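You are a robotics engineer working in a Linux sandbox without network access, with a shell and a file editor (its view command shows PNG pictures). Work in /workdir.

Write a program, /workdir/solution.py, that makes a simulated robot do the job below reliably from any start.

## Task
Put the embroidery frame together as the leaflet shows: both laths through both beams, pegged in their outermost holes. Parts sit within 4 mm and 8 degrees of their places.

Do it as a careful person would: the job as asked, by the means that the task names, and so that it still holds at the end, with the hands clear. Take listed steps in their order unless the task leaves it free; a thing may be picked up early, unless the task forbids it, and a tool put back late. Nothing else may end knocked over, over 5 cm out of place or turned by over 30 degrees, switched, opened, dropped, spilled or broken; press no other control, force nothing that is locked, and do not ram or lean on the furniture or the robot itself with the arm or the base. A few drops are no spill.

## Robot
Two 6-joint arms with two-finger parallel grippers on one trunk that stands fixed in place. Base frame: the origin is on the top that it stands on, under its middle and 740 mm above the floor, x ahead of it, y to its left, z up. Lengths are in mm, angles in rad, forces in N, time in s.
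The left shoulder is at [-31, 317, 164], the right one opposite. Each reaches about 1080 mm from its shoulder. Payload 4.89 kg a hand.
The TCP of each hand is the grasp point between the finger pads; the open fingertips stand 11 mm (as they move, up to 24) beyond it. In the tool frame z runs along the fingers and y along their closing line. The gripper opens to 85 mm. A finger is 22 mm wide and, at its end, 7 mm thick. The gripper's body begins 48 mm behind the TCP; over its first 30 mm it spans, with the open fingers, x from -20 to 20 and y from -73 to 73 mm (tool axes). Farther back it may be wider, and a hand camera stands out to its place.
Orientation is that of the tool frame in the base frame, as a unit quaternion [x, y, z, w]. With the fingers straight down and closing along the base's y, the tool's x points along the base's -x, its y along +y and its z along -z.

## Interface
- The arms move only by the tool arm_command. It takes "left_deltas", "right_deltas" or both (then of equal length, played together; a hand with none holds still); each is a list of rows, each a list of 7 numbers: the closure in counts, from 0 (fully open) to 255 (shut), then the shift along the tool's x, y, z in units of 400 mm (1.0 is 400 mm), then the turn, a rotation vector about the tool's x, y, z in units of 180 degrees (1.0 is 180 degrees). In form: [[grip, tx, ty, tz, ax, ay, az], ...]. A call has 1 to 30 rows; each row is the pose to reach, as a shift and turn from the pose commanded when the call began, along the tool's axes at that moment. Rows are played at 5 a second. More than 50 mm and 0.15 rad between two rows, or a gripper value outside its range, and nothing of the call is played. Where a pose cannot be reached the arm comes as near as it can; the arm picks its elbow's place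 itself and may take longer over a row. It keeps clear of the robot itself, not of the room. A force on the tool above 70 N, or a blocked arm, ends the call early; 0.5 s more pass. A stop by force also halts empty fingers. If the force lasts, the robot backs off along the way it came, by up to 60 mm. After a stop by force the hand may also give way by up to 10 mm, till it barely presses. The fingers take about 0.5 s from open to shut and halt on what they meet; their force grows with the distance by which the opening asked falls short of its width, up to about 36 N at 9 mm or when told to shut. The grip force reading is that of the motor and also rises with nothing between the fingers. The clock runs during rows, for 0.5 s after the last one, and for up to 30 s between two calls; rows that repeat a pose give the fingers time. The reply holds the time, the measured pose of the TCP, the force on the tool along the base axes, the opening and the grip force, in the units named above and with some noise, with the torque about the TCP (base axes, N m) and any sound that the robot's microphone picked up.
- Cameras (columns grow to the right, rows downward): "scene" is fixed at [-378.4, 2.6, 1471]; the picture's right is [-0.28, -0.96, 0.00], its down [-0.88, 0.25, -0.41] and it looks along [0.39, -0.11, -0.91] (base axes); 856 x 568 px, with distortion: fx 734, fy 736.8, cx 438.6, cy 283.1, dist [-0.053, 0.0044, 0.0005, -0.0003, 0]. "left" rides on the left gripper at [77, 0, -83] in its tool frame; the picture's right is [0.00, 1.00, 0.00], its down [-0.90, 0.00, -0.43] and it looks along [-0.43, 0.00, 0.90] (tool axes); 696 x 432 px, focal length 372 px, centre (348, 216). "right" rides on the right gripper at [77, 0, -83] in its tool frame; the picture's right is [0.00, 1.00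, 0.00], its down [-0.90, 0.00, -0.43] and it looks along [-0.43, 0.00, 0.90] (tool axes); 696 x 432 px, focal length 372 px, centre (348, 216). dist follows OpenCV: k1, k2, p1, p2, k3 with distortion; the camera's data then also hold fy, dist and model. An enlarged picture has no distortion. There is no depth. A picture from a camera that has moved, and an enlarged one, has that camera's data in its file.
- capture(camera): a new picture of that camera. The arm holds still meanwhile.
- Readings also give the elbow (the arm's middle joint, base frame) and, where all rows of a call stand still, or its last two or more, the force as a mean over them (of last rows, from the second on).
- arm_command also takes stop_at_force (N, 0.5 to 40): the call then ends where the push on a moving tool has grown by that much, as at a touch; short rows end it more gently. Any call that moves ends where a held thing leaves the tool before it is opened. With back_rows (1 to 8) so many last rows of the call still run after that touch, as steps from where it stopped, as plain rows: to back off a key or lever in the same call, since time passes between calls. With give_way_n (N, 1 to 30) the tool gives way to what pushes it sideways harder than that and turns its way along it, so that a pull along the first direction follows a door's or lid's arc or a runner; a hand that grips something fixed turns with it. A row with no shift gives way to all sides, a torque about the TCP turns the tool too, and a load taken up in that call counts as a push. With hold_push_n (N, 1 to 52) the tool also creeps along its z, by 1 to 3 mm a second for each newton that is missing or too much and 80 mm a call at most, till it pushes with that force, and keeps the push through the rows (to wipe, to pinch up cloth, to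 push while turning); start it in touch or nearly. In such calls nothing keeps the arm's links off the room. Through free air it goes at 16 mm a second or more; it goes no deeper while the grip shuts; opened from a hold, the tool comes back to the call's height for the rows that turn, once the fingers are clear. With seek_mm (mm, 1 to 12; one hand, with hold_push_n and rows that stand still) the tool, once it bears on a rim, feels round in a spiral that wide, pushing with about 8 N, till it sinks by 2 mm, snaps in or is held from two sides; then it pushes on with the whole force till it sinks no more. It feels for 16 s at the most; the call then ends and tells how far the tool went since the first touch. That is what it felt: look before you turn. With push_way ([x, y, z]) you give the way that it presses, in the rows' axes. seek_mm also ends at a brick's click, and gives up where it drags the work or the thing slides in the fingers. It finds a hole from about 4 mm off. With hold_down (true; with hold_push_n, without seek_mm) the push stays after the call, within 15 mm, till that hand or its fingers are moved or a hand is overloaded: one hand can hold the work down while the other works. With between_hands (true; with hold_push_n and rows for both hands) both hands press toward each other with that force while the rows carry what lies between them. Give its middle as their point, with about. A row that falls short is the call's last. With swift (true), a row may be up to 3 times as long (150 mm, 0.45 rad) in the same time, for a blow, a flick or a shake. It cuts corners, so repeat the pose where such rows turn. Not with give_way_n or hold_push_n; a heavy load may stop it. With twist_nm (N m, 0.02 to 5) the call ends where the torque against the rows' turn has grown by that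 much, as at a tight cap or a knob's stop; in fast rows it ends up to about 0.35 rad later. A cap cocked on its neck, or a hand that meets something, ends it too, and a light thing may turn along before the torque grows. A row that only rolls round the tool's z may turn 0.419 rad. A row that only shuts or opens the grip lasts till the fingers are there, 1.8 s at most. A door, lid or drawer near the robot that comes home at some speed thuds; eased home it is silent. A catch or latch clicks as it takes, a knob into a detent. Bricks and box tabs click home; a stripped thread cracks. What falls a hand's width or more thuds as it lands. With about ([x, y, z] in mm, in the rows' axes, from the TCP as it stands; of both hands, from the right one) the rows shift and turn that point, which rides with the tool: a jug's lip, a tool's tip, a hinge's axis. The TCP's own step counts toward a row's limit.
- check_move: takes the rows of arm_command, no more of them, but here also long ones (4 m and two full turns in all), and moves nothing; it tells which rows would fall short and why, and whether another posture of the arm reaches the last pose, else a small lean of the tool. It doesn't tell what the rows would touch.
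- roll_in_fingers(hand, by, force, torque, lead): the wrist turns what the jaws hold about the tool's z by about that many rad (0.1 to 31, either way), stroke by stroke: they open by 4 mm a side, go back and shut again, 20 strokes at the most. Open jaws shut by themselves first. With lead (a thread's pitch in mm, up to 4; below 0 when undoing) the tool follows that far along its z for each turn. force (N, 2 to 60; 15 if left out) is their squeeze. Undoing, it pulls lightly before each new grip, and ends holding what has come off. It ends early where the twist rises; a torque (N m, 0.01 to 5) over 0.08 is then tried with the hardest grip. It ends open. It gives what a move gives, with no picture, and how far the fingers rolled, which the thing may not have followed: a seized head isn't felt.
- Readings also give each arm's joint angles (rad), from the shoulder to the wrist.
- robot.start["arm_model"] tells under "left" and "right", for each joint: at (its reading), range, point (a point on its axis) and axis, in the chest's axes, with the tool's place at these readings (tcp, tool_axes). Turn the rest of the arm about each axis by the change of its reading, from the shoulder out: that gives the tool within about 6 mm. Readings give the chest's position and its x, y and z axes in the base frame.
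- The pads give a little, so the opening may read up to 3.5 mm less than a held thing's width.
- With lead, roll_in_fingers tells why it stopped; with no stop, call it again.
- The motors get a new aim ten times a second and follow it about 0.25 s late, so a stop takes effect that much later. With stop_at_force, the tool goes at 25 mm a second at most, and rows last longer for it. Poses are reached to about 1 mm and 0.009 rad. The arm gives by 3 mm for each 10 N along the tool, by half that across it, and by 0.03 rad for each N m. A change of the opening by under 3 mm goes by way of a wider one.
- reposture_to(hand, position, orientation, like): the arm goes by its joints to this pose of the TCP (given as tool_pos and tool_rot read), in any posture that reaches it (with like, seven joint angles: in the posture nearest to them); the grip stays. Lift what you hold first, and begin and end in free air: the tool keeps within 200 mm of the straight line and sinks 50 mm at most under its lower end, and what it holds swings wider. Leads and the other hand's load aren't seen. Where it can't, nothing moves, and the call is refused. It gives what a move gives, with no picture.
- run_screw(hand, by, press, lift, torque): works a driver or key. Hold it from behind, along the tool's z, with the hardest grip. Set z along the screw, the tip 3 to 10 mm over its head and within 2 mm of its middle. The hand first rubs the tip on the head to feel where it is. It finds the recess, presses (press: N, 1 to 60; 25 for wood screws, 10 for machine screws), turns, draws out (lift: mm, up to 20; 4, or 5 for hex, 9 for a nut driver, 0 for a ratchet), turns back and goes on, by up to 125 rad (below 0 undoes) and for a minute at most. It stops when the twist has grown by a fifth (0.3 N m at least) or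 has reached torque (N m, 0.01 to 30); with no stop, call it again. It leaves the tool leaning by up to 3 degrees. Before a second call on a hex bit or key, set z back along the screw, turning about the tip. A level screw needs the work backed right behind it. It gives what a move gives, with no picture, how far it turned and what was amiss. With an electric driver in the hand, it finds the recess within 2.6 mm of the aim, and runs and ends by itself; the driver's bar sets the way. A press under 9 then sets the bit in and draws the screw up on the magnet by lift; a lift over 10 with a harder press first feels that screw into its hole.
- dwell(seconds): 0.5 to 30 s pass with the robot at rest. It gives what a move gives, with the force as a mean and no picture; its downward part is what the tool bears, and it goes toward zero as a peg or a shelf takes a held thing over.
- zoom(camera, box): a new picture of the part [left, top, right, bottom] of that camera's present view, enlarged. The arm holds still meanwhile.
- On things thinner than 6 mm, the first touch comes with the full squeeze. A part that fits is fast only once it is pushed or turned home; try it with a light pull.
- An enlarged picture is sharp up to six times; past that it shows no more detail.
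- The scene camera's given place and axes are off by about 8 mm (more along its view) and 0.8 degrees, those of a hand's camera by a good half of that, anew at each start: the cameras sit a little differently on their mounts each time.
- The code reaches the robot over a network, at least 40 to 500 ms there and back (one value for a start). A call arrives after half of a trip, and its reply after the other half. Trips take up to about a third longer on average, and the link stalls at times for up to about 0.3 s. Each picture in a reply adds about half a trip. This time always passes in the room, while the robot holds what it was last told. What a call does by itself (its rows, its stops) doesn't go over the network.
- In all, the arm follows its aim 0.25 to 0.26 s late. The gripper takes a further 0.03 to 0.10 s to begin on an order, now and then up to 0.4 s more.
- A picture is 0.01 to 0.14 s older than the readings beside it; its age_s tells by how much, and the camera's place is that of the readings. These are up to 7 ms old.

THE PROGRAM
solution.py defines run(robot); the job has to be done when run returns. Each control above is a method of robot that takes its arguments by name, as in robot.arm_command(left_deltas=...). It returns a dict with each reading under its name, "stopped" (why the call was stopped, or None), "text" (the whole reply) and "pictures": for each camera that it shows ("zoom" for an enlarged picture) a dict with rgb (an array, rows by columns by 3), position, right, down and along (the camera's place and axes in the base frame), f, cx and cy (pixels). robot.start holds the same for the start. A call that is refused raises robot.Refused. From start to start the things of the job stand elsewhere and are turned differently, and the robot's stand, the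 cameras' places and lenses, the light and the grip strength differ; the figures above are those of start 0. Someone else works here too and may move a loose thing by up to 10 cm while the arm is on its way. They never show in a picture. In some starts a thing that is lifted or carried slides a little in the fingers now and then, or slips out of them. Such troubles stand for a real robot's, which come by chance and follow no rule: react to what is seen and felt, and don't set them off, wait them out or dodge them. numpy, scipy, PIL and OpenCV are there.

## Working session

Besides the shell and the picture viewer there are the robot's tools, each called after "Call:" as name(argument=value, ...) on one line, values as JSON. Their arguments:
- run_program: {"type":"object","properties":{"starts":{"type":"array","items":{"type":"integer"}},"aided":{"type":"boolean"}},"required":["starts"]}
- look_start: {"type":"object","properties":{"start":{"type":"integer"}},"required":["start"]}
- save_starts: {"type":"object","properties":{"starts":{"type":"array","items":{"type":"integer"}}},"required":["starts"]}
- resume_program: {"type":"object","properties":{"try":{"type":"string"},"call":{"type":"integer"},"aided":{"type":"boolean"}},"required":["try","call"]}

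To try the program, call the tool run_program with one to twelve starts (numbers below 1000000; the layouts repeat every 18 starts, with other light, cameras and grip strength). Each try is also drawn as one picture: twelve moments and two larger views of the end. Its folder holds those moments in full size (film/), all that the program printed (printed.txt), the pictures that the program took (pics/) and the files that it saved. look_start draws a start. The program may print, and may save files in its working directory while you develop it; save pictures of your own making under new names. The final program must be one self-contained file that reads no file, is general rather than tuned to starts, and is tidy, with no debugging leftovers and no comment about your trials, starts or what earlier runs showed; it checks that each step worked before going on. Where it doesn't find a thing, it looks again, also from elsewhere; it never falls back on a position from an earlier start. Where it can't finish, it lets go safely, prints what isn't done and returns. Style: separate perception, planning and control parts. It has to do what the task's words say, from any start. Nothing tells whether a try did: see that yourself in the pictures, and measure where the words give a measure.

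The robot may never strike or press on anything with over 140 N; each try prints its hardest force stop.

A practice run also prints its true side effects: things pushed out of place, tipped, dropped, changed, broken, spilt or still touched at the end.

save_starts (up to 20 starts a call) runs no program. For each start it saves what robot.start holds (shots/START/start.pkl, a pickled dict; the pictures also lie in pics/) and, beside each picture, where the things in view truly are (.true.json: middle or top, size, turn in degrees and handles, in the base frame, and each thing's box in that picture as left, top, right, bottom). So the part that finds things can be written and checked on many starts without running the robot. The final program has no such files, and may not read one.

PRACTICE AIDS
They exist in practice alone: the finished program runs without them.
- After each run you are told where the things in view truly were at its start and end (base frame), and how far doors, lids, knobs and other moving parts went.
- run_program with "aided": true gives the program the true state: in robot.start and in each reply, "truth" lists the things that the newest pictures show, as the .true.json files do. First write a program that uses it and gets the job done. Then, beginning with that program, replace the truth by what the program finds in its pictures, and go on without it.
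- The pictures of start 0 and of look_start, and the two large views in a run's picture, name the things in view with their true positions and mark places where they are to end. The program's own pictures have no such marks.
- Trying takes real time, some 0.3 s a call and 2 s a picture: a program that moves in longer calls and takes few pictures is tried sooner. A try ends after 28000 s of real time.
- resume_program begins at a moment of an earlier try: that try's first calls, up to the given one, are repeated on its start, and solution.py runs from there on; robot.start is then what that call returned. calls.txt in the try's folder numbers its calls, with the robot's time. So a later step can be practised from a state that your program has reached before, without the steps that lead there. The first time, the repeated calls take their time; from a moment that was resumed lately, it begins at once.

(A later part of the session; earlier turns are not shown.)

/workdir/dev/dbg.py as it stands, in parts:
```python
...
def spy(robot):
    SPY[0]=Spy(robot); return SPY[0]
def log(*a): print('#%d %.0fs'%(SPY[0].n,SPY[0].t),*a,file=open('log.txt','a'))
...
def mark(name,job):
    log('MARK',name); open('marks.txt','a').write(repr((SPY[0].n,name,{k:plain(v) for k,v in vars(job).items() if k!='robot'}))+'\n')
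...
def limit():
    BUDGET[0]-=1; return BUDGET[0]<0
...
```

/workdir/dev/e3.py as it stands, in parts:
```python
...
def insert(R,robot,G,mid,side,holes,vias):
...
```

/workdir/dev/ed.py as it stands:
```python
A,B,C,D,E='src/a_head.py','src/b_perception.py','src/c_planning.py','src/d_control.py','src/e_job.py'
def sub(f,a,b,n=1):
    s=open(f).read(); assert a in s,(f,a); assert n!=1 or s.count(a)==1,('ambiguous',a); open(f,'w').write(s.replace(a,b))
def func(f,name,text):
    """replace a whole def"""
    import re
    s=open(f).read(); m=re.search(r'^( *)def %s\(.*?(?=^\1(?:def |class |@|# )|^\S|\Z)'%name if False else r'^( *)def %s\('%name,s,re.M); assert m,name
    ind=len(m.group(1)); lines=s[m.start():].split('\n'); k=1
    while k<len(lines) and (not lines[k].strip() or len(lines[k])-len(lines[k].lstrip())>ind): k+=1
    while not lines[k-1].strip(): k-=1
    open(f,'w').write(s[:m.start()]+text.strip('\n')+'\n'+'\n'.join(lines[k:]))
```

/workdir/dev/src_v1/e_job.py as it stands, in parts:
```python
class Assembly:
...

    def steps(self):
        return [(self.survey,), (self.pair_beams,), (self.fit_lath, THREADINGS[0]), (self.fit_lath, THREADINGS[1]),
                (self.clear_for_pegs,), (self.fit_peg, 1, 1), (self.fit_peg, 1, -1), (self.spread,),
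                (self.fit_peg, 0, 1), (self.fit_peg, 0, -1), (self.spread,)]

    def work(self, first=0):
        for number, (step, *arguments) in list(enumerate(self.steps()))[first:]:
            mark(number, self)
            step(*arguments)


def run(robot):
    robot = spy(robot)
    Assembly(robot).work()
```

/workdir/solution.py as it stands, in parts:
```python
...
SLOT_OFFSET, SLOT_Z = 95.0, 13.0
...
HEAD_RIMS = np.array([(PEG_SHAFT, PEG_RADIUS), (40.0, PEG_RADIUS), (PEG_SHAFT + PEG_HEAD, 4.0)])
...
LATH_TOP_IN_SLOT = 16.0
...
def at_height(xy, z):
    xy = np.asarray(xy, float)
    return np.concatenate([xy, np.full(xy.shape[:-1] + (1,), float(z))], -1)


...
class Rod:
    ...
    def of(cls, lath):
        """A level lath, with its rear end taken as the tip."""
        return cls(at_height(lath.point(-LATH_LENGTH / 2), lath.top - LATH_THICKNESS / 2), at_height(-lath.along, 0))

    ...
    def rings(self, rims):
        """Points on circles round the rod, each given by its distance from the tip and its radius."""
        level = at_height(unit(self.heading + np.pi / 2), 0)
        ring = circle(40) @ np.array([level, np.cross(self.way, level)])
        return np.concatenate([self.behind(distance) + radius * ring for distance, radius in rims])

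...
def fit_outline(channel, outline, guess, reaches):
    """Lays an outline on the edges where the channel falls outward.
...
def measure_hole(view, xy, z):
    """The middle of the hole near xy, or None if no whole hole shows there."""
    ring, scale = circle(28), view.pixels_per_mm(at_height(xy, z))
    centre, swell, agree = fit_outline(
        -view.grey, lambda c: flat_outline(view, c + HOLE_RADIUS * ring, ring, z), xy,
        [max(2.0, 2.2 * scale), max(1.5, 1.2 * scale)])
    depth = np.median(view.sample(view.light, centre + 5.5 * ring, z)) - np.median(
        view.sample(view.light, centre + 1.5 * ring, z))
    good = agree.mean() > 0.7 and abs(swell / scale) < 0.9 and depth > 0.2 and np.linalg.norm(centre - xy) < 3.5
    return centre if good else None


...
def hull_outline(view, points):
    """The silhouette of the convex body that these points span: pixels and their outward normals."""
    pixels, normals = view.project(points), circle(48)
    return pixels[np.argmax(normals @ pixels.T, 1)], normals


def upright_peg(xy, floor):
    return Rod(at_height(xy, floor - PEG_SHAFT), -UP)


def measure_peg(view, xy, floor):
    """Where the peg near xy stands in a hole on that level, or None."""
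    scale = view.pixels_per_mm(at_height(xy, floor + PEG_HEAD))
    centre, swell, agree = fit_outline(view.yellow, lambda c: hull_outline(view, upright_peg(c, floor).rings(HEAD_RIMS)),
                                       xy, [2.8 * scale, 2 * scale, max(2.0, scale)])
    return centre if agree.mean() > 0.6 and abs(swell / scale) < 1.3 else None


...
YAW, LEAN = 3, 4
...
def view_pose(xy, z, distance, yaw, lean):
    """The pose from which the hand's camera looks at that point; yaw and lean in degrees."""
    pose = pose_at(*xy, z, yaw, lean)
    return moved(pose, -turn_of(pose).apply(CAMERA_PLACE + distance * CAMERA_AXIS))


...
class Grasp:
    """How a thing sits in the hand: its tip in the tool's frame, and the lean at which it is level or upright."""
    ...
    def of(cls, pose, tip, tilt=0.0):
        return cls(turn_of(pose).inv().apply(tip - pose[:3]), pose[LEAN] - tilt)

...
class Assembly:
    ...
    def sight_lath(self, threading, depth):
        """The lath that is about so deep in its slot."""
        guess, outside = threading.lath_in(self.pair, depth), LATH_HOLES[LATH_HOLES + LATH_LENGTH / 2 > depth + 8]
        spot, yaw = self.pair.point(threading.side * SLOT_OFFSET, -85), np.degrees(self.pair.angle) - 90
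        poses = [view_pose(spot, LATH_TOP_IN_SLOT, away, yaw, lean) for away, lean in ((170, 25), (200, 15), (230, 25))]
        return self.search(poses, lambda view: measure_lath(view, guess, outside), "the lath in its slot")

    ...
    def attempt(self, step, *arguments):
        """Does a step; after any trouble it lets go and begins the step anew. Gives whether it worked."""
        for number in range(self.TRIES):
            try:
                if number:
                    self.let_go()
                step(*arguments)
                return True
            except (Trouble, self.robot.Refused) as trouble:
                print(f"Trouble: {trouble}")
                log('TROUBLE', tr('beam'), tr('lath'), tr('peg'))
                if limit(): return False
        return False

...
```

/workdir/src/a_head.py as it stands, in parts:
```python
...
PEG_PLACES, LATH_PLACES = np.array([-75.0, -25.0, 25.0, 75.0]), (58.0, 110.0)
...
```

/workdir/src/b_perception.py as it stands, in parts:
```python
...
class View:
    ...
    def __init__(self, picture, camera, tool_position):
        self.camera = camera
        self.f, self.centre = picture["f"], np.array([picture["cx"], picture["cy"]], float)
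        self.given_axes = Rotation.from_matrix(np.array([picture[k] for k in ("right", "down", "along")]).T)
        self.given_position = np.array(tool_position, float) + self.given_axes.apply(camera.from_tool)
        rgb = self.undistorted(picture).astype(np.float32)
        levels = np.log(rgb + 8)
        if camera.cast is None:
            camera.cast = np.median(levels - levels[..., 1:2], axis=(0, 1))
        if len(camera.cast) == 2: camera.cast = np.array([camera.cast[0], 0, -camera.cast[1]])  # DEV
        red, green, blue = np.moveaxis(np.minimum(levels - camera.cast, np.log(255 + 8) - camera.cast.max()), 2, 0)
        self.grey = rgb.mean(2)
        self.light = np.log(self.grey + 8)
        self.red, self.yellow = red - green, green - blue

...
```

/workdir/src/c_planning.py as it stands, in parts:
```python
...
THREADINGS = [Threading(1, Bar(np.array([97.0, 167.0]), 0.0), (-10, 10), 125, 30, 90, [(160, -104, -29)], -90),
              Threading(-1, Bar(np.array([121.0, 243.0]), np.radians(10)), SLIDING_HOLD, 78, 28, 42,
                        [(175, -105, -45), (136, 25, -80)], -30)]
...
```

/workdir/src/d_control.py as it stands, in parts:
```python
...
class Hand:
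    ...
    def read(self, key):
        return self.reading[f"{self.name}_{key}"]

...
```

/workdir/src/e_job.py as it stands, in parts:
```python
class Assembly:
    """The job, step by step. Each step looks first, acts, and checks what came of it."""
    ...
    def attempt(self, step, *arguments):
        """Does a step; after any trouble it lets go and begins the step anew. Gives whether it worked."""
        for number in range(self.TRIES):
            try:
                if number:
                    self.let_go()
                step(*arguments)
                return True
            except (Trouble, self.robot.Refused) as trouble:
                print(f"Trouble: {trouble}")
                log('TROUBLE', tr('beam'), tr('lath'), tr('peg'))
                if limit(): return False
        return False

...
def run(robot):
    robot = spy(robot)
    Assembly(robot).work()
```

View /workdir/dev/leaf.png

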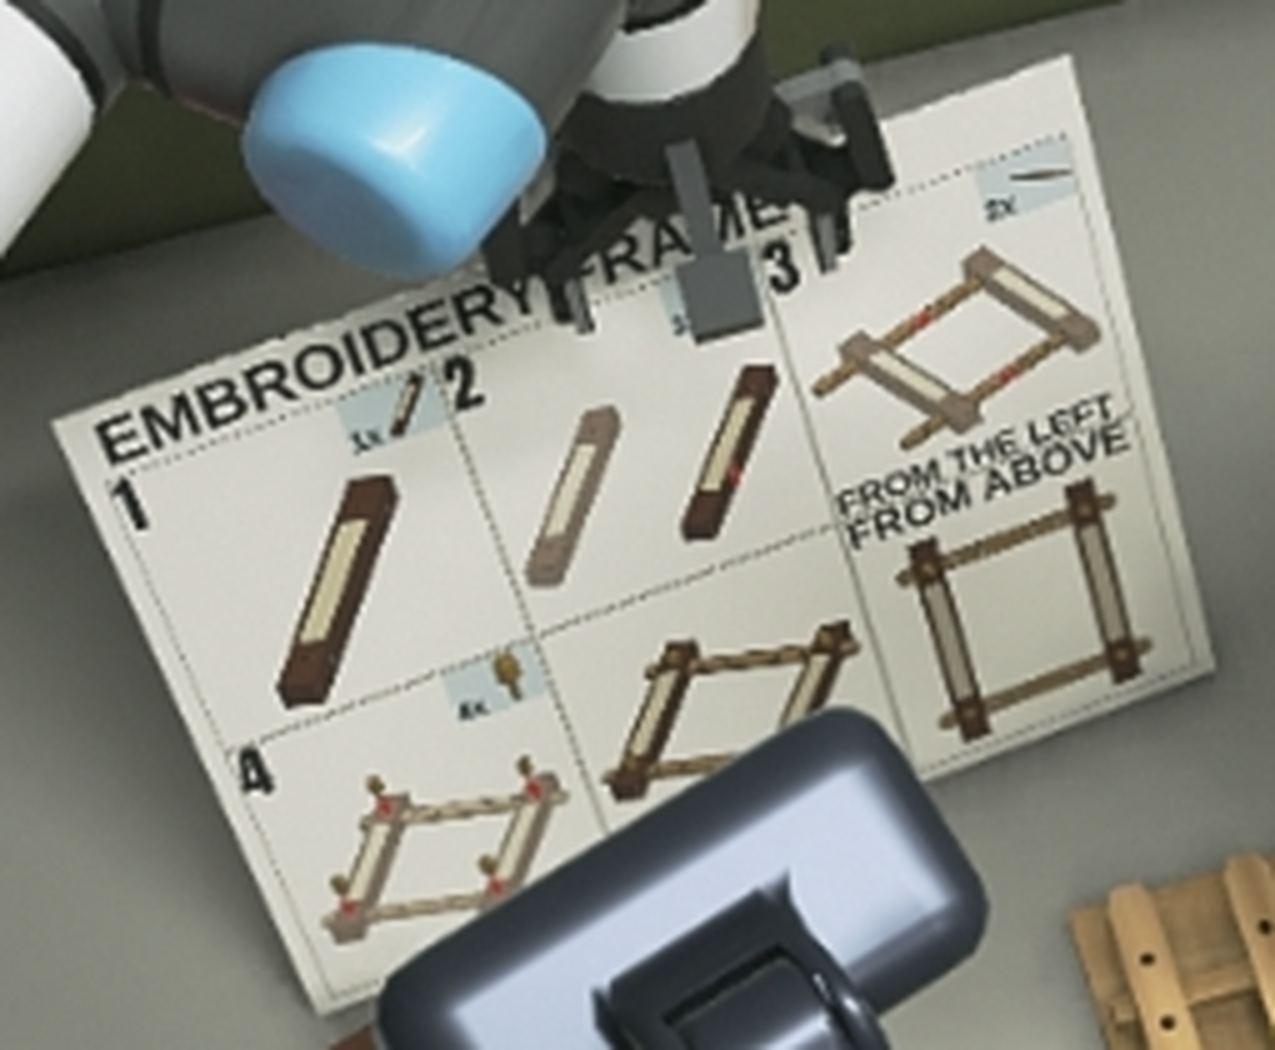

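```bash
cd /workdir; python - <<'E'
import sys; sys.path.insert(0,'dev')
from ed import *
sub(B,'''        if len(camera.cast) == 2: camera.cast = np.array([camera.cast[0], 0, -camera.cast[1]])  # DEV
''','')
sub(E,"                if limit(): return False\n","                if limit(): return False  # DEV\n")
func(E,'work','''
    def steps(self):
        """Each step's name, its method and what that takes."""
        return [("readying the arms", self.ready_arms),
                ("finding the parts", self.survey),
                *((f"lath {k + 1}", self.fit_lath, k) for k in range(len(THREADINGS))),
                ("making room for the frame", self.clear_for_pegs),
                *((f"peg {k + 1}", self.fit_peg, k) for k in range(len(PEG_PLACES))),
                ("the last check", self.check_frame)]

    def work(self):
        steps = self.steps()
        while steps and self.attempt(*steps[0][1:]):
            steps.pop(0)
        self.attempt(self.let_go)
        print("Not done: " + ", ".join(step[0] for step in steps) if steps else "The frame is put together.")
''')
sub(E,"    robot = spy(robot)\n","")
E
cat >> dev/dbg.py <<'E'

def work(self,first=0,last=None):
    steps=list(enumerate(self.steps()))[first:last]
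    while steps and (mark(steps[0][0],self) or self.attempt(*steps[0][1][1:])): steps.pop(0)
    if last is None: self.attempt(self.let_go)
    print("Not done: "+", ".join(s[1][0] for s in steps) if steps else "The frame is put together.")
Assembly.work=work
def run(robot): Assembly(spy(robot)).work()
E
cat > dev/final.py <<'E'
"""builds the final file: sources without the development lines"""
import re,sys
t=''.join(open('/workdir/src/'+f).read() for f in ('a_head.py','b_perception.py','c_planning.py','d_control.py','e_job.py'))
L=[l for l in t.split('\n') if not l.strip().startswith('log(') and not l.endswith('# DEV')]
t='\n'.join(L); open('/workdir/solution.py','w').write(t)
for i,l in enumerate(L,1):
    if len(l)>120: print('long',i,len(l))
import ast,collections
tree=ast.parse(t); used=collections.Counter(re.findall(r'[A-Za-z_]\w*',t))
for n in ast.walk(tree):
    if isinstance(n,(ast.FunctionDef,ast.ClassDef)) and used[n.name]<2 and n.name not in('run',): print('unused',n.name)
    if isinstance(n,ast.Name) and isinstance(n.ctx,ast.Store) and used[n.id]<2: print('unused',n.id)
print(len(L),'lines')
E
python dev/final.py; python -m pyflakes solution.py 2>&1 | head; cat dev/r.py
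```

```text
long 417 121
long 1337 121
1546 lines
python3.13: No module named pyflakes
def run(robot): restore(robot,STATE).work(STATE[1])
```

```bash
cd /workdir; python - <<'E'
import sys; sys.path.insert(0,'dev')
from ed import *
sub(B,'''    centre, swell, agree = fit_outline(view.yellow, lambda c: hull_outline(view, upright_peg(c, floor).rings(HEAD_RIMS)),
                                       xy, [2.8 * scale, 2 * scale, max(2.0, scale)])
''','''    centre, swell, agree = fit_outline(
        view.yellow, lambda c: hull_outline(view, upright_peg(c, floor).rings(HEAD_RIMS)), xy,
        [2.8 * scale, 2 * scale, max(2.0, scale)])
''')
sub(E,'''        poses = [view_pose(spot, LATH_TOP_IN_SLOT, away, yaw, lean) for away, lean in ((170, 25), (200, 15), (230, 25))]
''','''        poses = [view_pose(spot, guess.top, away, yaw, lean) for away, lean in ((170, 25), (200, 15), (230, 25))]
''')
sub(E,"except (Trouble, self.robot.Refused) as trouble:","except (Trouble, self.robot.Refused, ValueError) as trouble:")
E
python dev/final.py; awk 'length>120' solution.py; python -c "import solution"; cp solution.py dev/final_v1.py
```

```text
long 1338 121
1547 lines
            grasp = Grasp.of(hand.pose, at_height(tip, SLOT_Z - 0.4 + sag * depth), sag * np.cos(grip[YAW] - lath.angle))
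```

```bash
cd /workdir; python - <<'E'
import sys; sys.path.insert(0,'dev')
from ed import *
sub(E,'''            grasp = Grasp.of(hand.pose, at_height(tip, SLOT_Z - 0.4 + sag * depth), sag * np.cos(grip[YAW] - lath.angle))
''','''            tilt = sag * np.cos(grip[YAW] - lath.angle)
            grasp = Grasp.of(hand.pose, at_height(tip, SLOT_Z - 0.4 + sag * depth), tilt)
''')
E
python dev/final.py; python -c "import solution"; cp solution.py dev/final_v1.py
```

```text
1548 lines
```

Call:
run_program(starts=[100,101,102,103,104,105,106,107,113,114])

```text
start 100: the program ran to its end; ended at 978 s after 523 calls; force stops 0; side effects: none; picture: runs/051_start100/film.png
truly, at the start (base frame, mm): frame beam middle [114.0, 134.0, 13.0], turned -86.0 degrees; frame beam middle [135.0, 301.0, 13.0], turned -88.0 degrees; frame lath middle [108.0, -160.0, 24.0], turned -90.0 degrees; frame lath middle [108.0, -212.0, 24.0], turned -90.0 degrees; brass peg middle [33.0, -270.0, 32.0], turned 90.0 degrees; brass peg middle [83.0, -270.0, 32.0], turned 90.0 degrees; brass peg middle [133.0, -270.0, 32.0], turned 90.0 degrees; brass peg middle [183.0, -270.0, 32.0], turned 90.0 degrees; frame leaflet middle [408.0, 105.0, 133.0], turned -89.0 degrees; yellow t-shirt middle [322.0, -444.0, 9.0], its own corners (two of the hem, then the upper outer ends) [[388.0, -323.0, 2.0], [381.0, -324.0, 16.0], [459.0, -425.0, 9.0], [468.0, -435.0, 10.0]], the middle of its top edge [226.0, -347.0, 23.0], 32% lying open
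truly, at the end (base frame, mm): frame beam middle [129.0, 108.0, 13.0], turned -92.0 degrees; frame beam middle [138.0, 288.0, 13.0], turned -92.0 degrees; frame lath middle [38.0, 201.0, 13.0], turned 178.0 degrees; frame lath middle [229.0, 194.0, 13.0], turned 177.0 degrees; brass peg middle [34.0, 111.0, 24.0], turned 105.0 degrees; brass peg middle [224.0, 104.0, 24.0], turned -77.0 degrees; brass peg middle [42.0, 292.0, 24.0], turned 134.0 degrees; brass peg middle [232.0, 284.0, 24.0], turned -92.0 degrees; frame leaflet middle [408.0, 105.0, 133.0], turned -89.0 degrees; pink scarf middle [345.0, 508.0, 18.0], its own corners [[384.0, 483.0, 1.0], [445.0, 590.0, 1.0], [250.0, 601.0, 1.0], [215.0, 441.0, 1.0]], 37% lying open
Trouble: stopped in row 14 (right hand): the held thing left the tool; the commanded pose is now the measured one
Trouble: stopped in row 29 (right hand): the held thing left the tool; the commanded pose is now the measured one
The frame is put together.

start 101: the program ran to its end; ended at 700 s after 380 calls; force stops 0; side effects: none; picture: runs/051_start101/film.png
truly, at the start (base frame, mm): frame beam middle [93.0, 120.0, 13.0], turned -81.0 degrees; frame beam middle [89.0, 283.0, 13.0], turned -67.0 degrees; frame lath middle [108.0, -160.0, 24.0], turned -90.0 degrees; frame lath middle [108.0, -212.0, 24.0], turned -90.0 degrees; brass peg middle [33.0, -270.0, 32.0], turned 90.0 degrees; brass peg middle [83.0, -270.0, 32.0], turned 90.0 degrees; brass peg middle [133.0, -270.0, 32.0], turned 90.0 degrees; frame leaflet middle [394.0, 62.0, 133.0], turned -98.0 degrees; yellow t-shirt middle [322.0, -444.0, 9.0], its own corners (two of the hem, then the upper outer ends) [[388.0, -323.0, 2.0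], [381.0, -324.0, 16.0], [459.0, -425.0, 9.0], [468.0, -435.0, 10.0]], the middle of its top edge [226.0, -347.0, 23.0], 32% lying open
truly, at the end (base frame, mm): frame beam middle [137.0, 108.0, 13.0], turned -90.0 degrees; frame beam middle [137.0, 289.0, 13.0], turned -90.0 degrees; frame lath middle [42.0, 198.0, 13.0], turned 180.0 degrees; frame lath middle [232.0, 199.0, 13.0], turned -180.0 degrees; brass peg middle [42.0, 108.0, 24.0], turned -30.0 degrees; brass peg middle [232.0, 110.0, 24.0], turned -89.0 degrees; brass peg middle [42.0, 288.0, 24.0], turned -30.0 degrees; brass peg middle [232.0, 289.0, 24.0], turned -90.0 degrees; frame leaflet middle [394.0, 62.0, 133.0], turned -98.0 degrees; pink scarf middle [345.0, 508.0, 18.0], its own corners [[384.0, 483.0, 1.0], [445.0, 590.0, 1.0], [250.0, 601.0, 1.0], [215.0, 441.0, 1.0]], 37% lying open
Trouble: the right hand met something on its way down
The frame is put together.

start 102: the program ran to its end; ended at 950 s after 527 calls; force stops 0; side effects: none; picture: runs/051_start102/film.png
truly, at the start (base frame, mm): frame beam middle [84.0, 143.0, 13.0], turned -107.0 degrees; frame beam middle [92.0, 285.0, 13.0], turned -72.0 degrees; frame lath middle [110.0, -158.0, 24.0], turned -90.0 degrees; frame lath middle [109.0, -210.0, 24.0], turned -90.0 degrees; brass peg middle [34.0, -268.0, 32.0], turned 90.0 degrees; brass peg middle [84.0, -268.0, 32.0], turned 90.0 degrees; brass peg middle [134.0, -268.0, 32.0], turned 90.0 degrees; brass peg middle [184.0, -269.0, 32.0], turned 90.0 degrees; frame leaflet middle [416.0, 102.0, 133.0], turned -103.0 degrees; yellow t-shirt middle [322.0, -444.0, 9.0], its own corners (two of the hem, then the upper outer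 ends) [[388.0, -323.0, 2.0], [381.0, -324.0, 16.0], [459.0, -425.0, 9.0], [468.0, -435.0, 10.0]], the middle of its top edge [226.0, -347.0, 23.0], 32% lying open
truly, at the end (base frame, mm): frame beam middle [138.0, 109.0, 13.0], turned -90.0 degrees; frame beam middle [137.0, 290.0, 13.0], turned -90.0 degrees; frame lath middle [42.0, 199.0, 13.0], turned -180.0 degrees; frame lath middle [232.0, 200.0, 13.0], turned -180.0 degrees; brass peg middle [43.0, 110.0, 24.0], turned -30.0 degrees; brass peg middle [233.0, 110.0, 24.0], turned -105.0 degrees; brass peg middle [42.0, 289.0, 24.0], turned -41.0 degrees; brass peg middle [232.0, 289.0, 24.0], turned -104.0 degrees; frame leaflet middle [416.0, 102.0, 133.0], turned -103.0 degrees; pink scarf middle [345.0, 508.0, 18.0], its own corners [[384.0, 483.0, 1.0], [445.0, 590.0, 1.0], [250.0, 601.0, 1.0], [215.0, 441.0, 1.0]], 37% lying open
Trouble: the lath does not show between the fingers
Trouble: the left arm does not reach [-300.  250.  350.]
Trouble: stopped in row 26 (right hand): the held thing left the tool; the commanded pose is now the measured one
The frame is put together.

start 103: the program ran to its end; ended at 536 s after 282 calls; force stops 0; side effects: none; picture: runs/051_start103/film.png
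truly, at the start (base frame, mm): frame beam middle [116.0, 145.0, 13.0], turned -116.0 degrees; frame beam middle [92.0, 296.0, 13.0], turned -84.0 degrees; frame lath middle [108.0, -160.0, 24.0], turned -90.0 degrees; frame lath middle [108.0, -212.0, 24.0], turned -90.0 degrees; brass peg middle [33.0, -270.0, 32.0], turned 90.0 degrees; brass peg middle [83.0, -270.0, 32.0], turned 90.0 degrees; brass peg middle [133.0, -270.0, 32.0], turned 90.0 degrees; frame leaflet middle [429.0, 145.0, 133.0], turned -92.0 degrees; yellow t-shirt middle [322.0, -444.0, 9.0], its own corners (two of the hem, then the upper outer ends) [[388.0, -323.0, 2.0], [381.0, -324.0, 16.0], [459.0, -425.0, 9.0], [468.0, -435.0, 10.0]], the middle of its top edge [226.0, -347.0, 23.0], 32% lying open
truly, at the end (base frame, mm): frame beam middle [143.0, 112.0, 13.0], turned -88.0 degrees; frame beam middle [138.0, 292.0, 13.0], turned -88.0 degrees; frame lath middle [45.0, 199.0, 13.0], turned -178.0 degrees; frame lath middle [235.0, 205.0, 13.0], turned -178.0 degrees; brass peg middle [47.0, 109.0, 24.0], turned -30.0 degrees; brass peg middle [238.0, 115.0, 24.0], turned -90.0 degrees; brass peg middle [42.0, 289.0, 24.0], turned -29.0 degrees; brass peg middle [232.0, 294.0, 24.0], turned -88.0 degrees; frame leaflet middle [429.0, 145.0, 133.0], turned -92.0 degrees; pink scarf middle [345.0, 508.0, 18.0], its own corners [[384.0, 483.0, 1.0], [445.0, 590.0, 1.0], [250.0, 601.0, 1.0], [215.0, 441.0, 1.0]], 37% lying open
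The frame is put together.

start 104: the program ran to its end; ended at 598 s after 363 calls; force stops 0; side effects: none; picture: runs/051_start104/film.png
truly, at the start (base frame, mm): frame beam middle [84.0, 112.0, 13.0], turned -100.0 degrees; frame beam middle [94.0, 272.0, 13.0], turned -68.0 degrees; frame lath middle [108.0, -160.0, 24.0], turned -90.0 degrees; frame lath middle [108.0, -212.0, 24.0], turned -90.0 degrees; brass peg middle [33.0, -270.0, 32.0], turned 90.0 degrees; brass peg middle [83.0, -270.0, 32.0], turned 90.0 degrees; brass peg middle [133.0, -270.0, 32.0], turned 90.0 degrees; brass peg middle [183.0, -270.0, 32.0], turned 90.0 degrees; frame leaflet middle [429.0, 34.0, 133.0], turned -100.0 degrees; yellow t-shirt middle [322.0, -444.0, 9.0], its own corners (two of the hem, then the upper outer ends) [[388.0, -323.0, 2.0], [381.0, -325.0, 16.0], [459.0, -425.0, 9.0], [468.0, -435.0, 10.0]], the middle of its top edge [226.0, -347.0, 23.0], 32% lying open
truly, at the end (base frame, mm): frame beam middle [136.0, 110.0, 13.0], turned -90.0 degrees; frame beam middle [137.0, 290.0, 13.0], turned -90.0 degrees; frame lath middle [42.0, 200.0, 13.0], turned 180.0 degrees; frame lath middle [231.0, 199.0, 13.0], turned 180.0 degrees; brass peg middle [42.0, 110.0, 24.0], turned -30.0 degrees; brass peg middle [231.0, 110.0, 24.0], turned -90.0 degrees; brass peg middle [42.0, 290.0, 24.0], turned -31.0 degrees; brass peg middle [232.0, 289.0, 24.0], turned -90.0 degrees; frame leaflet middle [429.0, 34.0, 133.0], turned -100.0 degrees; pink scarf middle [345.0, 508.0, 18.0], its own corners [[384.0, 483.0, 1.0], [445.0, 590.0, 1.0], [250.0, 601.0, 1.0], [216.0, 441.0, 1.0]], 37% lying open
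The frame is put together.

start 105: the program ran to its end; ended at 593 s after 360 calls; force stops 0; side effects: none; picture: runs/051_start105/film.png
truly, at the start (base frame, mm): frame beam middle [107.0, 121.0, 13.0], turned -97.0 degrees; frame beam middle [99.0, 300.0, 13.0], turned -81.0 degrees; frame lath middle [108.0, -160.0, 24.0], turned -90.0 degrees; frame lath middle [108.0, -212.0, 24.0], turned -90.0 degrees; brass peg middle [33.0, -270.0, 32.0], turned 90.0 degrees; brass peg middle [83.0, -270.0, 32.0], turned 90.0 degrees; brass peg middle [133.0, -270.0, 32.0], turned 90.0 degrees; brass peg middle [183.0, -270.0, 32.0], turned 90.0 degrees; frame leaflet middle [413.0, 82.0, 133.0], turned -90.0 degrees; yellow t-shirt middle [322.0, -444.0, 9.0], its own corners (two of the hem, then the upper outer ends) [[388.0, -323.0, 2.0], [381.0, -324.0, 16.0], [459.0, -425.0, 9.0], [468.0, -435.0, 10.0]], the middle of its top edge [226.0, -347.0, 23.0], 32% lying open
truly, at the end (base frame, mm): frame beam middle [135.0, 109.0, 13.0], turned -90.0 degrees; frame beam middle [136.0, 289.0, 13.0], turned -90.0 degrees; frame lath middle [40.0, 199.0, 13.0], turned 180.0 degrees; frame lath middle [230.0, 198.0, 13.0], turned 180.0 degrees; brass peg middle [40.0, 109.0, 24.0], turned -30.0 degrees; brass peg middle [230.0, 108.0, 24.0], turned -90.0 degrees; brass peg middle [41.0, 289.0, 24.0], turned -31.0 degrees; brass peg middle [231.0, 289.0, 24.0], turned -90.0 degrees; frame leaflet middle [413.0, 82.0, 133.0], turned -90.0 degrees; pink scarf middle [345.0, 508.0, 18.0], its own corners [[384.0, 483.0, 1.0], [445.0, 590.0, 1.0], [250.0, 601.0, 1.0], [215.0, 441.0, 1.0]], 37% lying open
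The frame is put together.

start 106: the program ran to its end; ended at 602 s after 342 calls; force stops 0; side effects: none; picture: runs/051_start106/film.png
truly, at the start (base frame, mm): frame beam middle [71.0, 129.0, 13.0], turned -68.0 degrees; frame beam middle [146.0, 304.0, 13.0], turned -102.0 degrees; frame lath middle [108.0, -160.0, 24.0], turned -90.0 degrees; frame lath middle [108.0, -212.0, 24.0], turned -90.0 degrees; brass peg middle [33.0, -270.0, 32.0], turned 90.0 degrees; brass peg middle [83.0, -270.0, 32.0], turned 90.0 degrees; brass peg middle [133.0, -270.0, 32.0], turned 90.0 degrees; brass peg middle [183.0, -270.0, 32.0], turned 90.0 degrees; frame leaflet middle [457.0, 65.0, 133.0], turned -80.0 degrees; yellow t-shirt middle [322.0, -444.0, 9.0], its own corners (two of the hem, then the upper outer ends) [[388.0, -323.0, 2.0], [381.0, -325.0, 16.0], [459.0, -425.0, 9.0], [468.0, -435.0, 10.0]], the middle of its top edge [226.0, -347.0, 23.0], 32% lying open
truly, at the end (base frame, mm): frame beam middle [136.0, 110.0, 13.0], turned -91.0 degrees; frame beam middle [138.0, 291.0, 13.0], turned -91.0 degrees; frame lath middle [42.0, 202.0, 13.0], turned 179.0 degrees; frame lath middle [232.0, 199.0, 13.0], turned 179.0 degrees; brass peg middle [41.0, 112.0, 24.0], turned -30.0 degrees; brass peg middle [231.0, 109.0, 24.0], turned -90.0 degrees; brass peg middle [44.0, 292.0, 24.0], turned -31.0 degrees; brass peg middle [233.0, 288.0, 24.0], turned -91.0 degrees; frame leaflet middle [457.0, 65.0, 133.0], turned -80.0 degrees; pink scarf middle [345.0, 508.0, 18.0], its own corners [[384.0, 483.0, 1.0], [445.0, 590.0, 1.0], [250.0, 601.0, 1.0], [216.0, 441.0, 1.0]], 37% lying open
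Trouble: the right hand met something on its way down
The frame is put together.

start 107: the program ran to its end; ended at 678 s after 322 calls; force stops 0; side effects: none; picture: runs/051_start107/film.png
truly, at the start (base frame, mm): frame beam middle [130.0, 141.0, 13.0], turned -113.0 degrees; frame beam middle [82.0, 291.0, 13.0], turned -80.0 degrees; frame lath middle [108.0, -160.0, 24.0], turned -90.0 degrees; frame lath middle [108.0, -212.0, 24.0], turned -90.0 degrees; brass peg middle [33.0, -270.0, 32.0], turned 90.0 degrees; brass peg middle [83.0, -270.0, 32.0], turned 90.0 degrees; brass peg middle [133.0, -270.0, 32.0], turned 90.0 degrees; brass peg middle [183.0, -270.0, 32.0], turned 90.0 degrees; frame leaflet middle [463.0, 96.0, 133.0], turned -108.0 degrees; yellow t-shirt middle [322.0, -444.0, 9.0], its own corners (two of the hem, then the upper outer ends) [[388.0, -323.0, 2.0], [381.0, -324.0, 16.0], [459.0, -425.0, 9.0], [468.0, -435.0, 10.0]], the middle of its top edge [226.0, -347.0, 23.0], 32% lying open; lath board middle [108.0, -215.0, 17.0], turned -90.0 degrees
truly, at the end (base frame, mm): frame beam middle [138.0, 110.0, 13.0], turned -90.0 degrees; frame beam middle [137.0, 291.0, 13.0], turned -90.0 degrees; frame lath middle [43.0, 200.0, 13.0], turned -180.0 degrees; frame lath middle [233.0, 200.0, 13.0], turned -180.0 degrees; brass peg middle [44.0, 111.0, 24.0], turned -30.0 degrees; brass peg middle [233.0, 110.0, 24.0], turned -90.0 degrees; brass peg middle [43.0, 290.0, 24.0], turned -30.0 degrees; brass peg middle [233.0, 290.0, 24.0], turned -90.0 degrees; frame leaflet middle [463.0, 96.0, 133.0], turned -108.0 degrees; pink scarf middle [345.0, 508.0, 18.0], its own corners [[384.0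, 483.0, 1.0], [445.0, 590.0, 1.0], [250.0, 601.0, 1.0], [215.0, 441.0, 1.0]], 37% lying open
The frame is put together.

start 113: the program ran to its end; ended at 518 s after 303 calls; force stops 0; side effects: none; picture: runs/051_start113/film.png
truly, at the start (base frame, mm): frame beam middle [94.0, 142.0, 13.0], turned -100.0 degrees; frame beam middle [100.0, 294.0, 13.0], turned -85.0 degrees; frame lath middle [106.0, -155.0, 24.0], turned -92.0 degrees; frame lath middle [104.0, -207.0, 24.0], turned -92.0 degrees; brass peg middle [27.0, -262.0, 32.0], turned 88.0 degrees; brass peg middle [77.0, -264.0, 32.0], turned 88.0 degrees; brass peg middle [127.0, -266.0, 32.0], turned 88.0 degrees; brass peg middle [177.0, -268.0, 32.0], turned 88.0 degrees; frame leaflet middle [416.0, 44.0, 133.0], turned -79.0 degrees; yellow t-shirt middle [322.0, -444.0, 9.0], its own corners (two of the hem, then the upper outer ends) [[388.0, -323.0, 2.0], [381.0, -324.0, 16.0], [459.0, -425.0, 9.0], [468.0, -435.0, 10.0]], the middle of its top edge [226.0, -347.0, 23.0], 32% lying open
truly, at the end (base frame, mm): frame beam middle [130.0, 111.0, 13.0], turned -92.0 degrees; frame beam middle [137.0, 292.0, 13.0], turned -92.0 degrees; frame lath middle [39.0, 204.0, 13.0], turned 178.0 degrees; frame lath middle [229.0, 198.0, 13.0], turned 178.0 degrees; brass peg middle [35.0, 115.0, 24.0], turned -33.0 degrees; brass peg middle [225.0, 108.0, 24.0], turned -92.0 degrees; brass peg middle [43.0, 294.0, 24.0], turned -34.0 degrees; brass peg middle [233.0, 288.0, 24.0], turned -94.0 degrees; frame leaflet middle [416.0, 44.0, 133.0], turned -79.0 degrees; pink scarf middle [345.0, 508.0, 18.0], its own corners [[384.0, 483.0, 1.0], [445.0, 590.0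, 1.0], [250.0, 601.0, 1.0], [215.0, 441.0, 1.0]], 37% lying open
The frame is put together.

start 114: the program ran to its end; ended at 547 s after 299 calls; force stops 0; side effects: none; picture: runs/051_start114/film.png
truly, at the start (base frame, mm): frame beam middle [81.0, 140.0, 13.0], turned -74.0 degrees; frame beam middle [101.0, 277.0, 13.0], turned -74.0 degrees; frame lath middle [126.0, -161.0, 24.0], turned -93.0 degrees; frame lath middle [123.0, -213.0, 24.0], turned -93.0 degrees; brass peg middle [46.0, -267.0, 32.0], turned 87.0 degrees; brass peg middle [96.0, -269.0, 32.0], turned 87.0 degrees; brass peg middle [145.0, -272.0, 32.0], turned 87.0 degrees; frame leaflet middle [479.0, 122.0, 133.0], turned -103.0 degrees; yellow t-shirt middle [322.0, -444.0, 9.0], its own corners (two of the hem, then the upper outer ends) [[388.0, -323.0, 2.0], [381.0, -324.0, 16.0], [459.0, -425.0, 9.0], [468.0, -435.0, 10.0]], the middle of its top edge [226.0, -347.0, 23.0], 32% lying open
truly, at the end (base frame, mm): frame beam middle [137.0, 109.0, 13.0], turned -90.0 degrees; frame beam middle [136.0, 289.0, 13.0], turned -90.0 degrees; frame lath middle [42.0, 198.0, 13.0], turned -180.0 degrees; frame lath middle [232.0, 198.0, 13.0], turned -180.0 degrees; brass peg middle [42.0, 108.0, 24.0], turned -33.0 degrees; brass peg middle [232.0, 108.0, 24.0], turned -93.0 degrees; brass peg middle [42.0, 289.0, 24.0], turned -61.0 degrees; brass peg middle [232.0, 289.0, 24.0], turned -75.0 degrees; frame leaflet middle [479.0, 122.0, 133.0], turned -103.0 degrees; pink scarf middle [345.0, 508.0, 18.0], its own corners [[384.0, 483.0, 1.0], [445.0, 590.0, 1.0], [250.0, 601.0, 1.0], [215.0, 441.0, 1.0]], 37% lying open
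The frame is put together.
```

```bash
cd /workdir; mkdir -p dev/v1; cp src/*.py dev/v1/; cat runs/051_start102/printed.txt; python - <<'E'
from PIL import Image
im=Image.open('/workdir/runs/051_start102/film.png'); print(im.size); im.thumbnail((1500,1500)); im.save('/workdir/dev/m1.png')
E
awk '{print}' runs/051_start102/calls.txt | sed -n 60,135p | awk '{printf "%s %s %s; ", $1,$2,substr($4,1,3)}'
```

```text
Trouble: the lath does not show between the fingers
Trouble: the left arm does not reach [-300.  250.  350.]
Trouble: stopped in row 26 (right hand): the held thing left the tool; the commanded pose is now the measured one
The frame is put together.
(1280, 1000)
60 75.8 arm; 61 76.0 cap; 62 80.6 arm; 63 82.1 arm; 64 83.5 arm; 65 85.4 arm; 66 87.1 arm; 67 87.3 cap; 68 91.5 arm; 69 92.6 arm; 70 94.6 arm; 71 97.1 arm; 72 98.8 arm; 73 102.7 arm; 74 102.9 cap; 75 105.8 arm; 76 111.2 arm; 77 113.3 arm; 78 115.4 arm; 79 121.5 arm; 80 125.4 arm; 81 125.5 cap; 82 129.5 arm; 83 129.7 cap; 84 131.5 arm; 85 133.3 arm; 86 135.3 arm; 87 136.9 arm; 88 138.3 arm; 89 138.5 cap; 90 143.1 arm; 91 143.3 cap; 92 144.8 arm; 93 145.8 arm; 94 146.9 arm; 95 148.0 arm; 96 149.6 arm; 97 150.8 arm; 98 151.0 cap; 99 152.2 arm; 100 153.3 arm; 101 154.3 arm; 102 155.4 arm; 103 157.5 arm; 104 161.4 arm; 105 162.8 arm; 106 164.1 arm; 107 165.8 arm; 108 167.3 arm; 109 167.5 cap; 110 171.5 arm; 111 173.0 arm; 112 174.8 arm; 113 175.9 arm; 114 177.9 arm; 115 179.0 arm; 116 185.0 arm; 117 189.4 arm; 118 190.9 arm; 119 192.4 arm; 120 198.5 arm; 121 202.2 arm; 122 202.4 cap; 123 206.4 arm; 124 206.5 cap; 125 208.3 arm; 126 210.2 arm; 127 212.2 arm; 128 213.3 arm; 129 214.8 arm; 130 216.3 arm; 131 216.4 cap; 132 219.5 arm; 133 221.0 arm; 134 222.7 arm; 135 224.3 arm; 
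```

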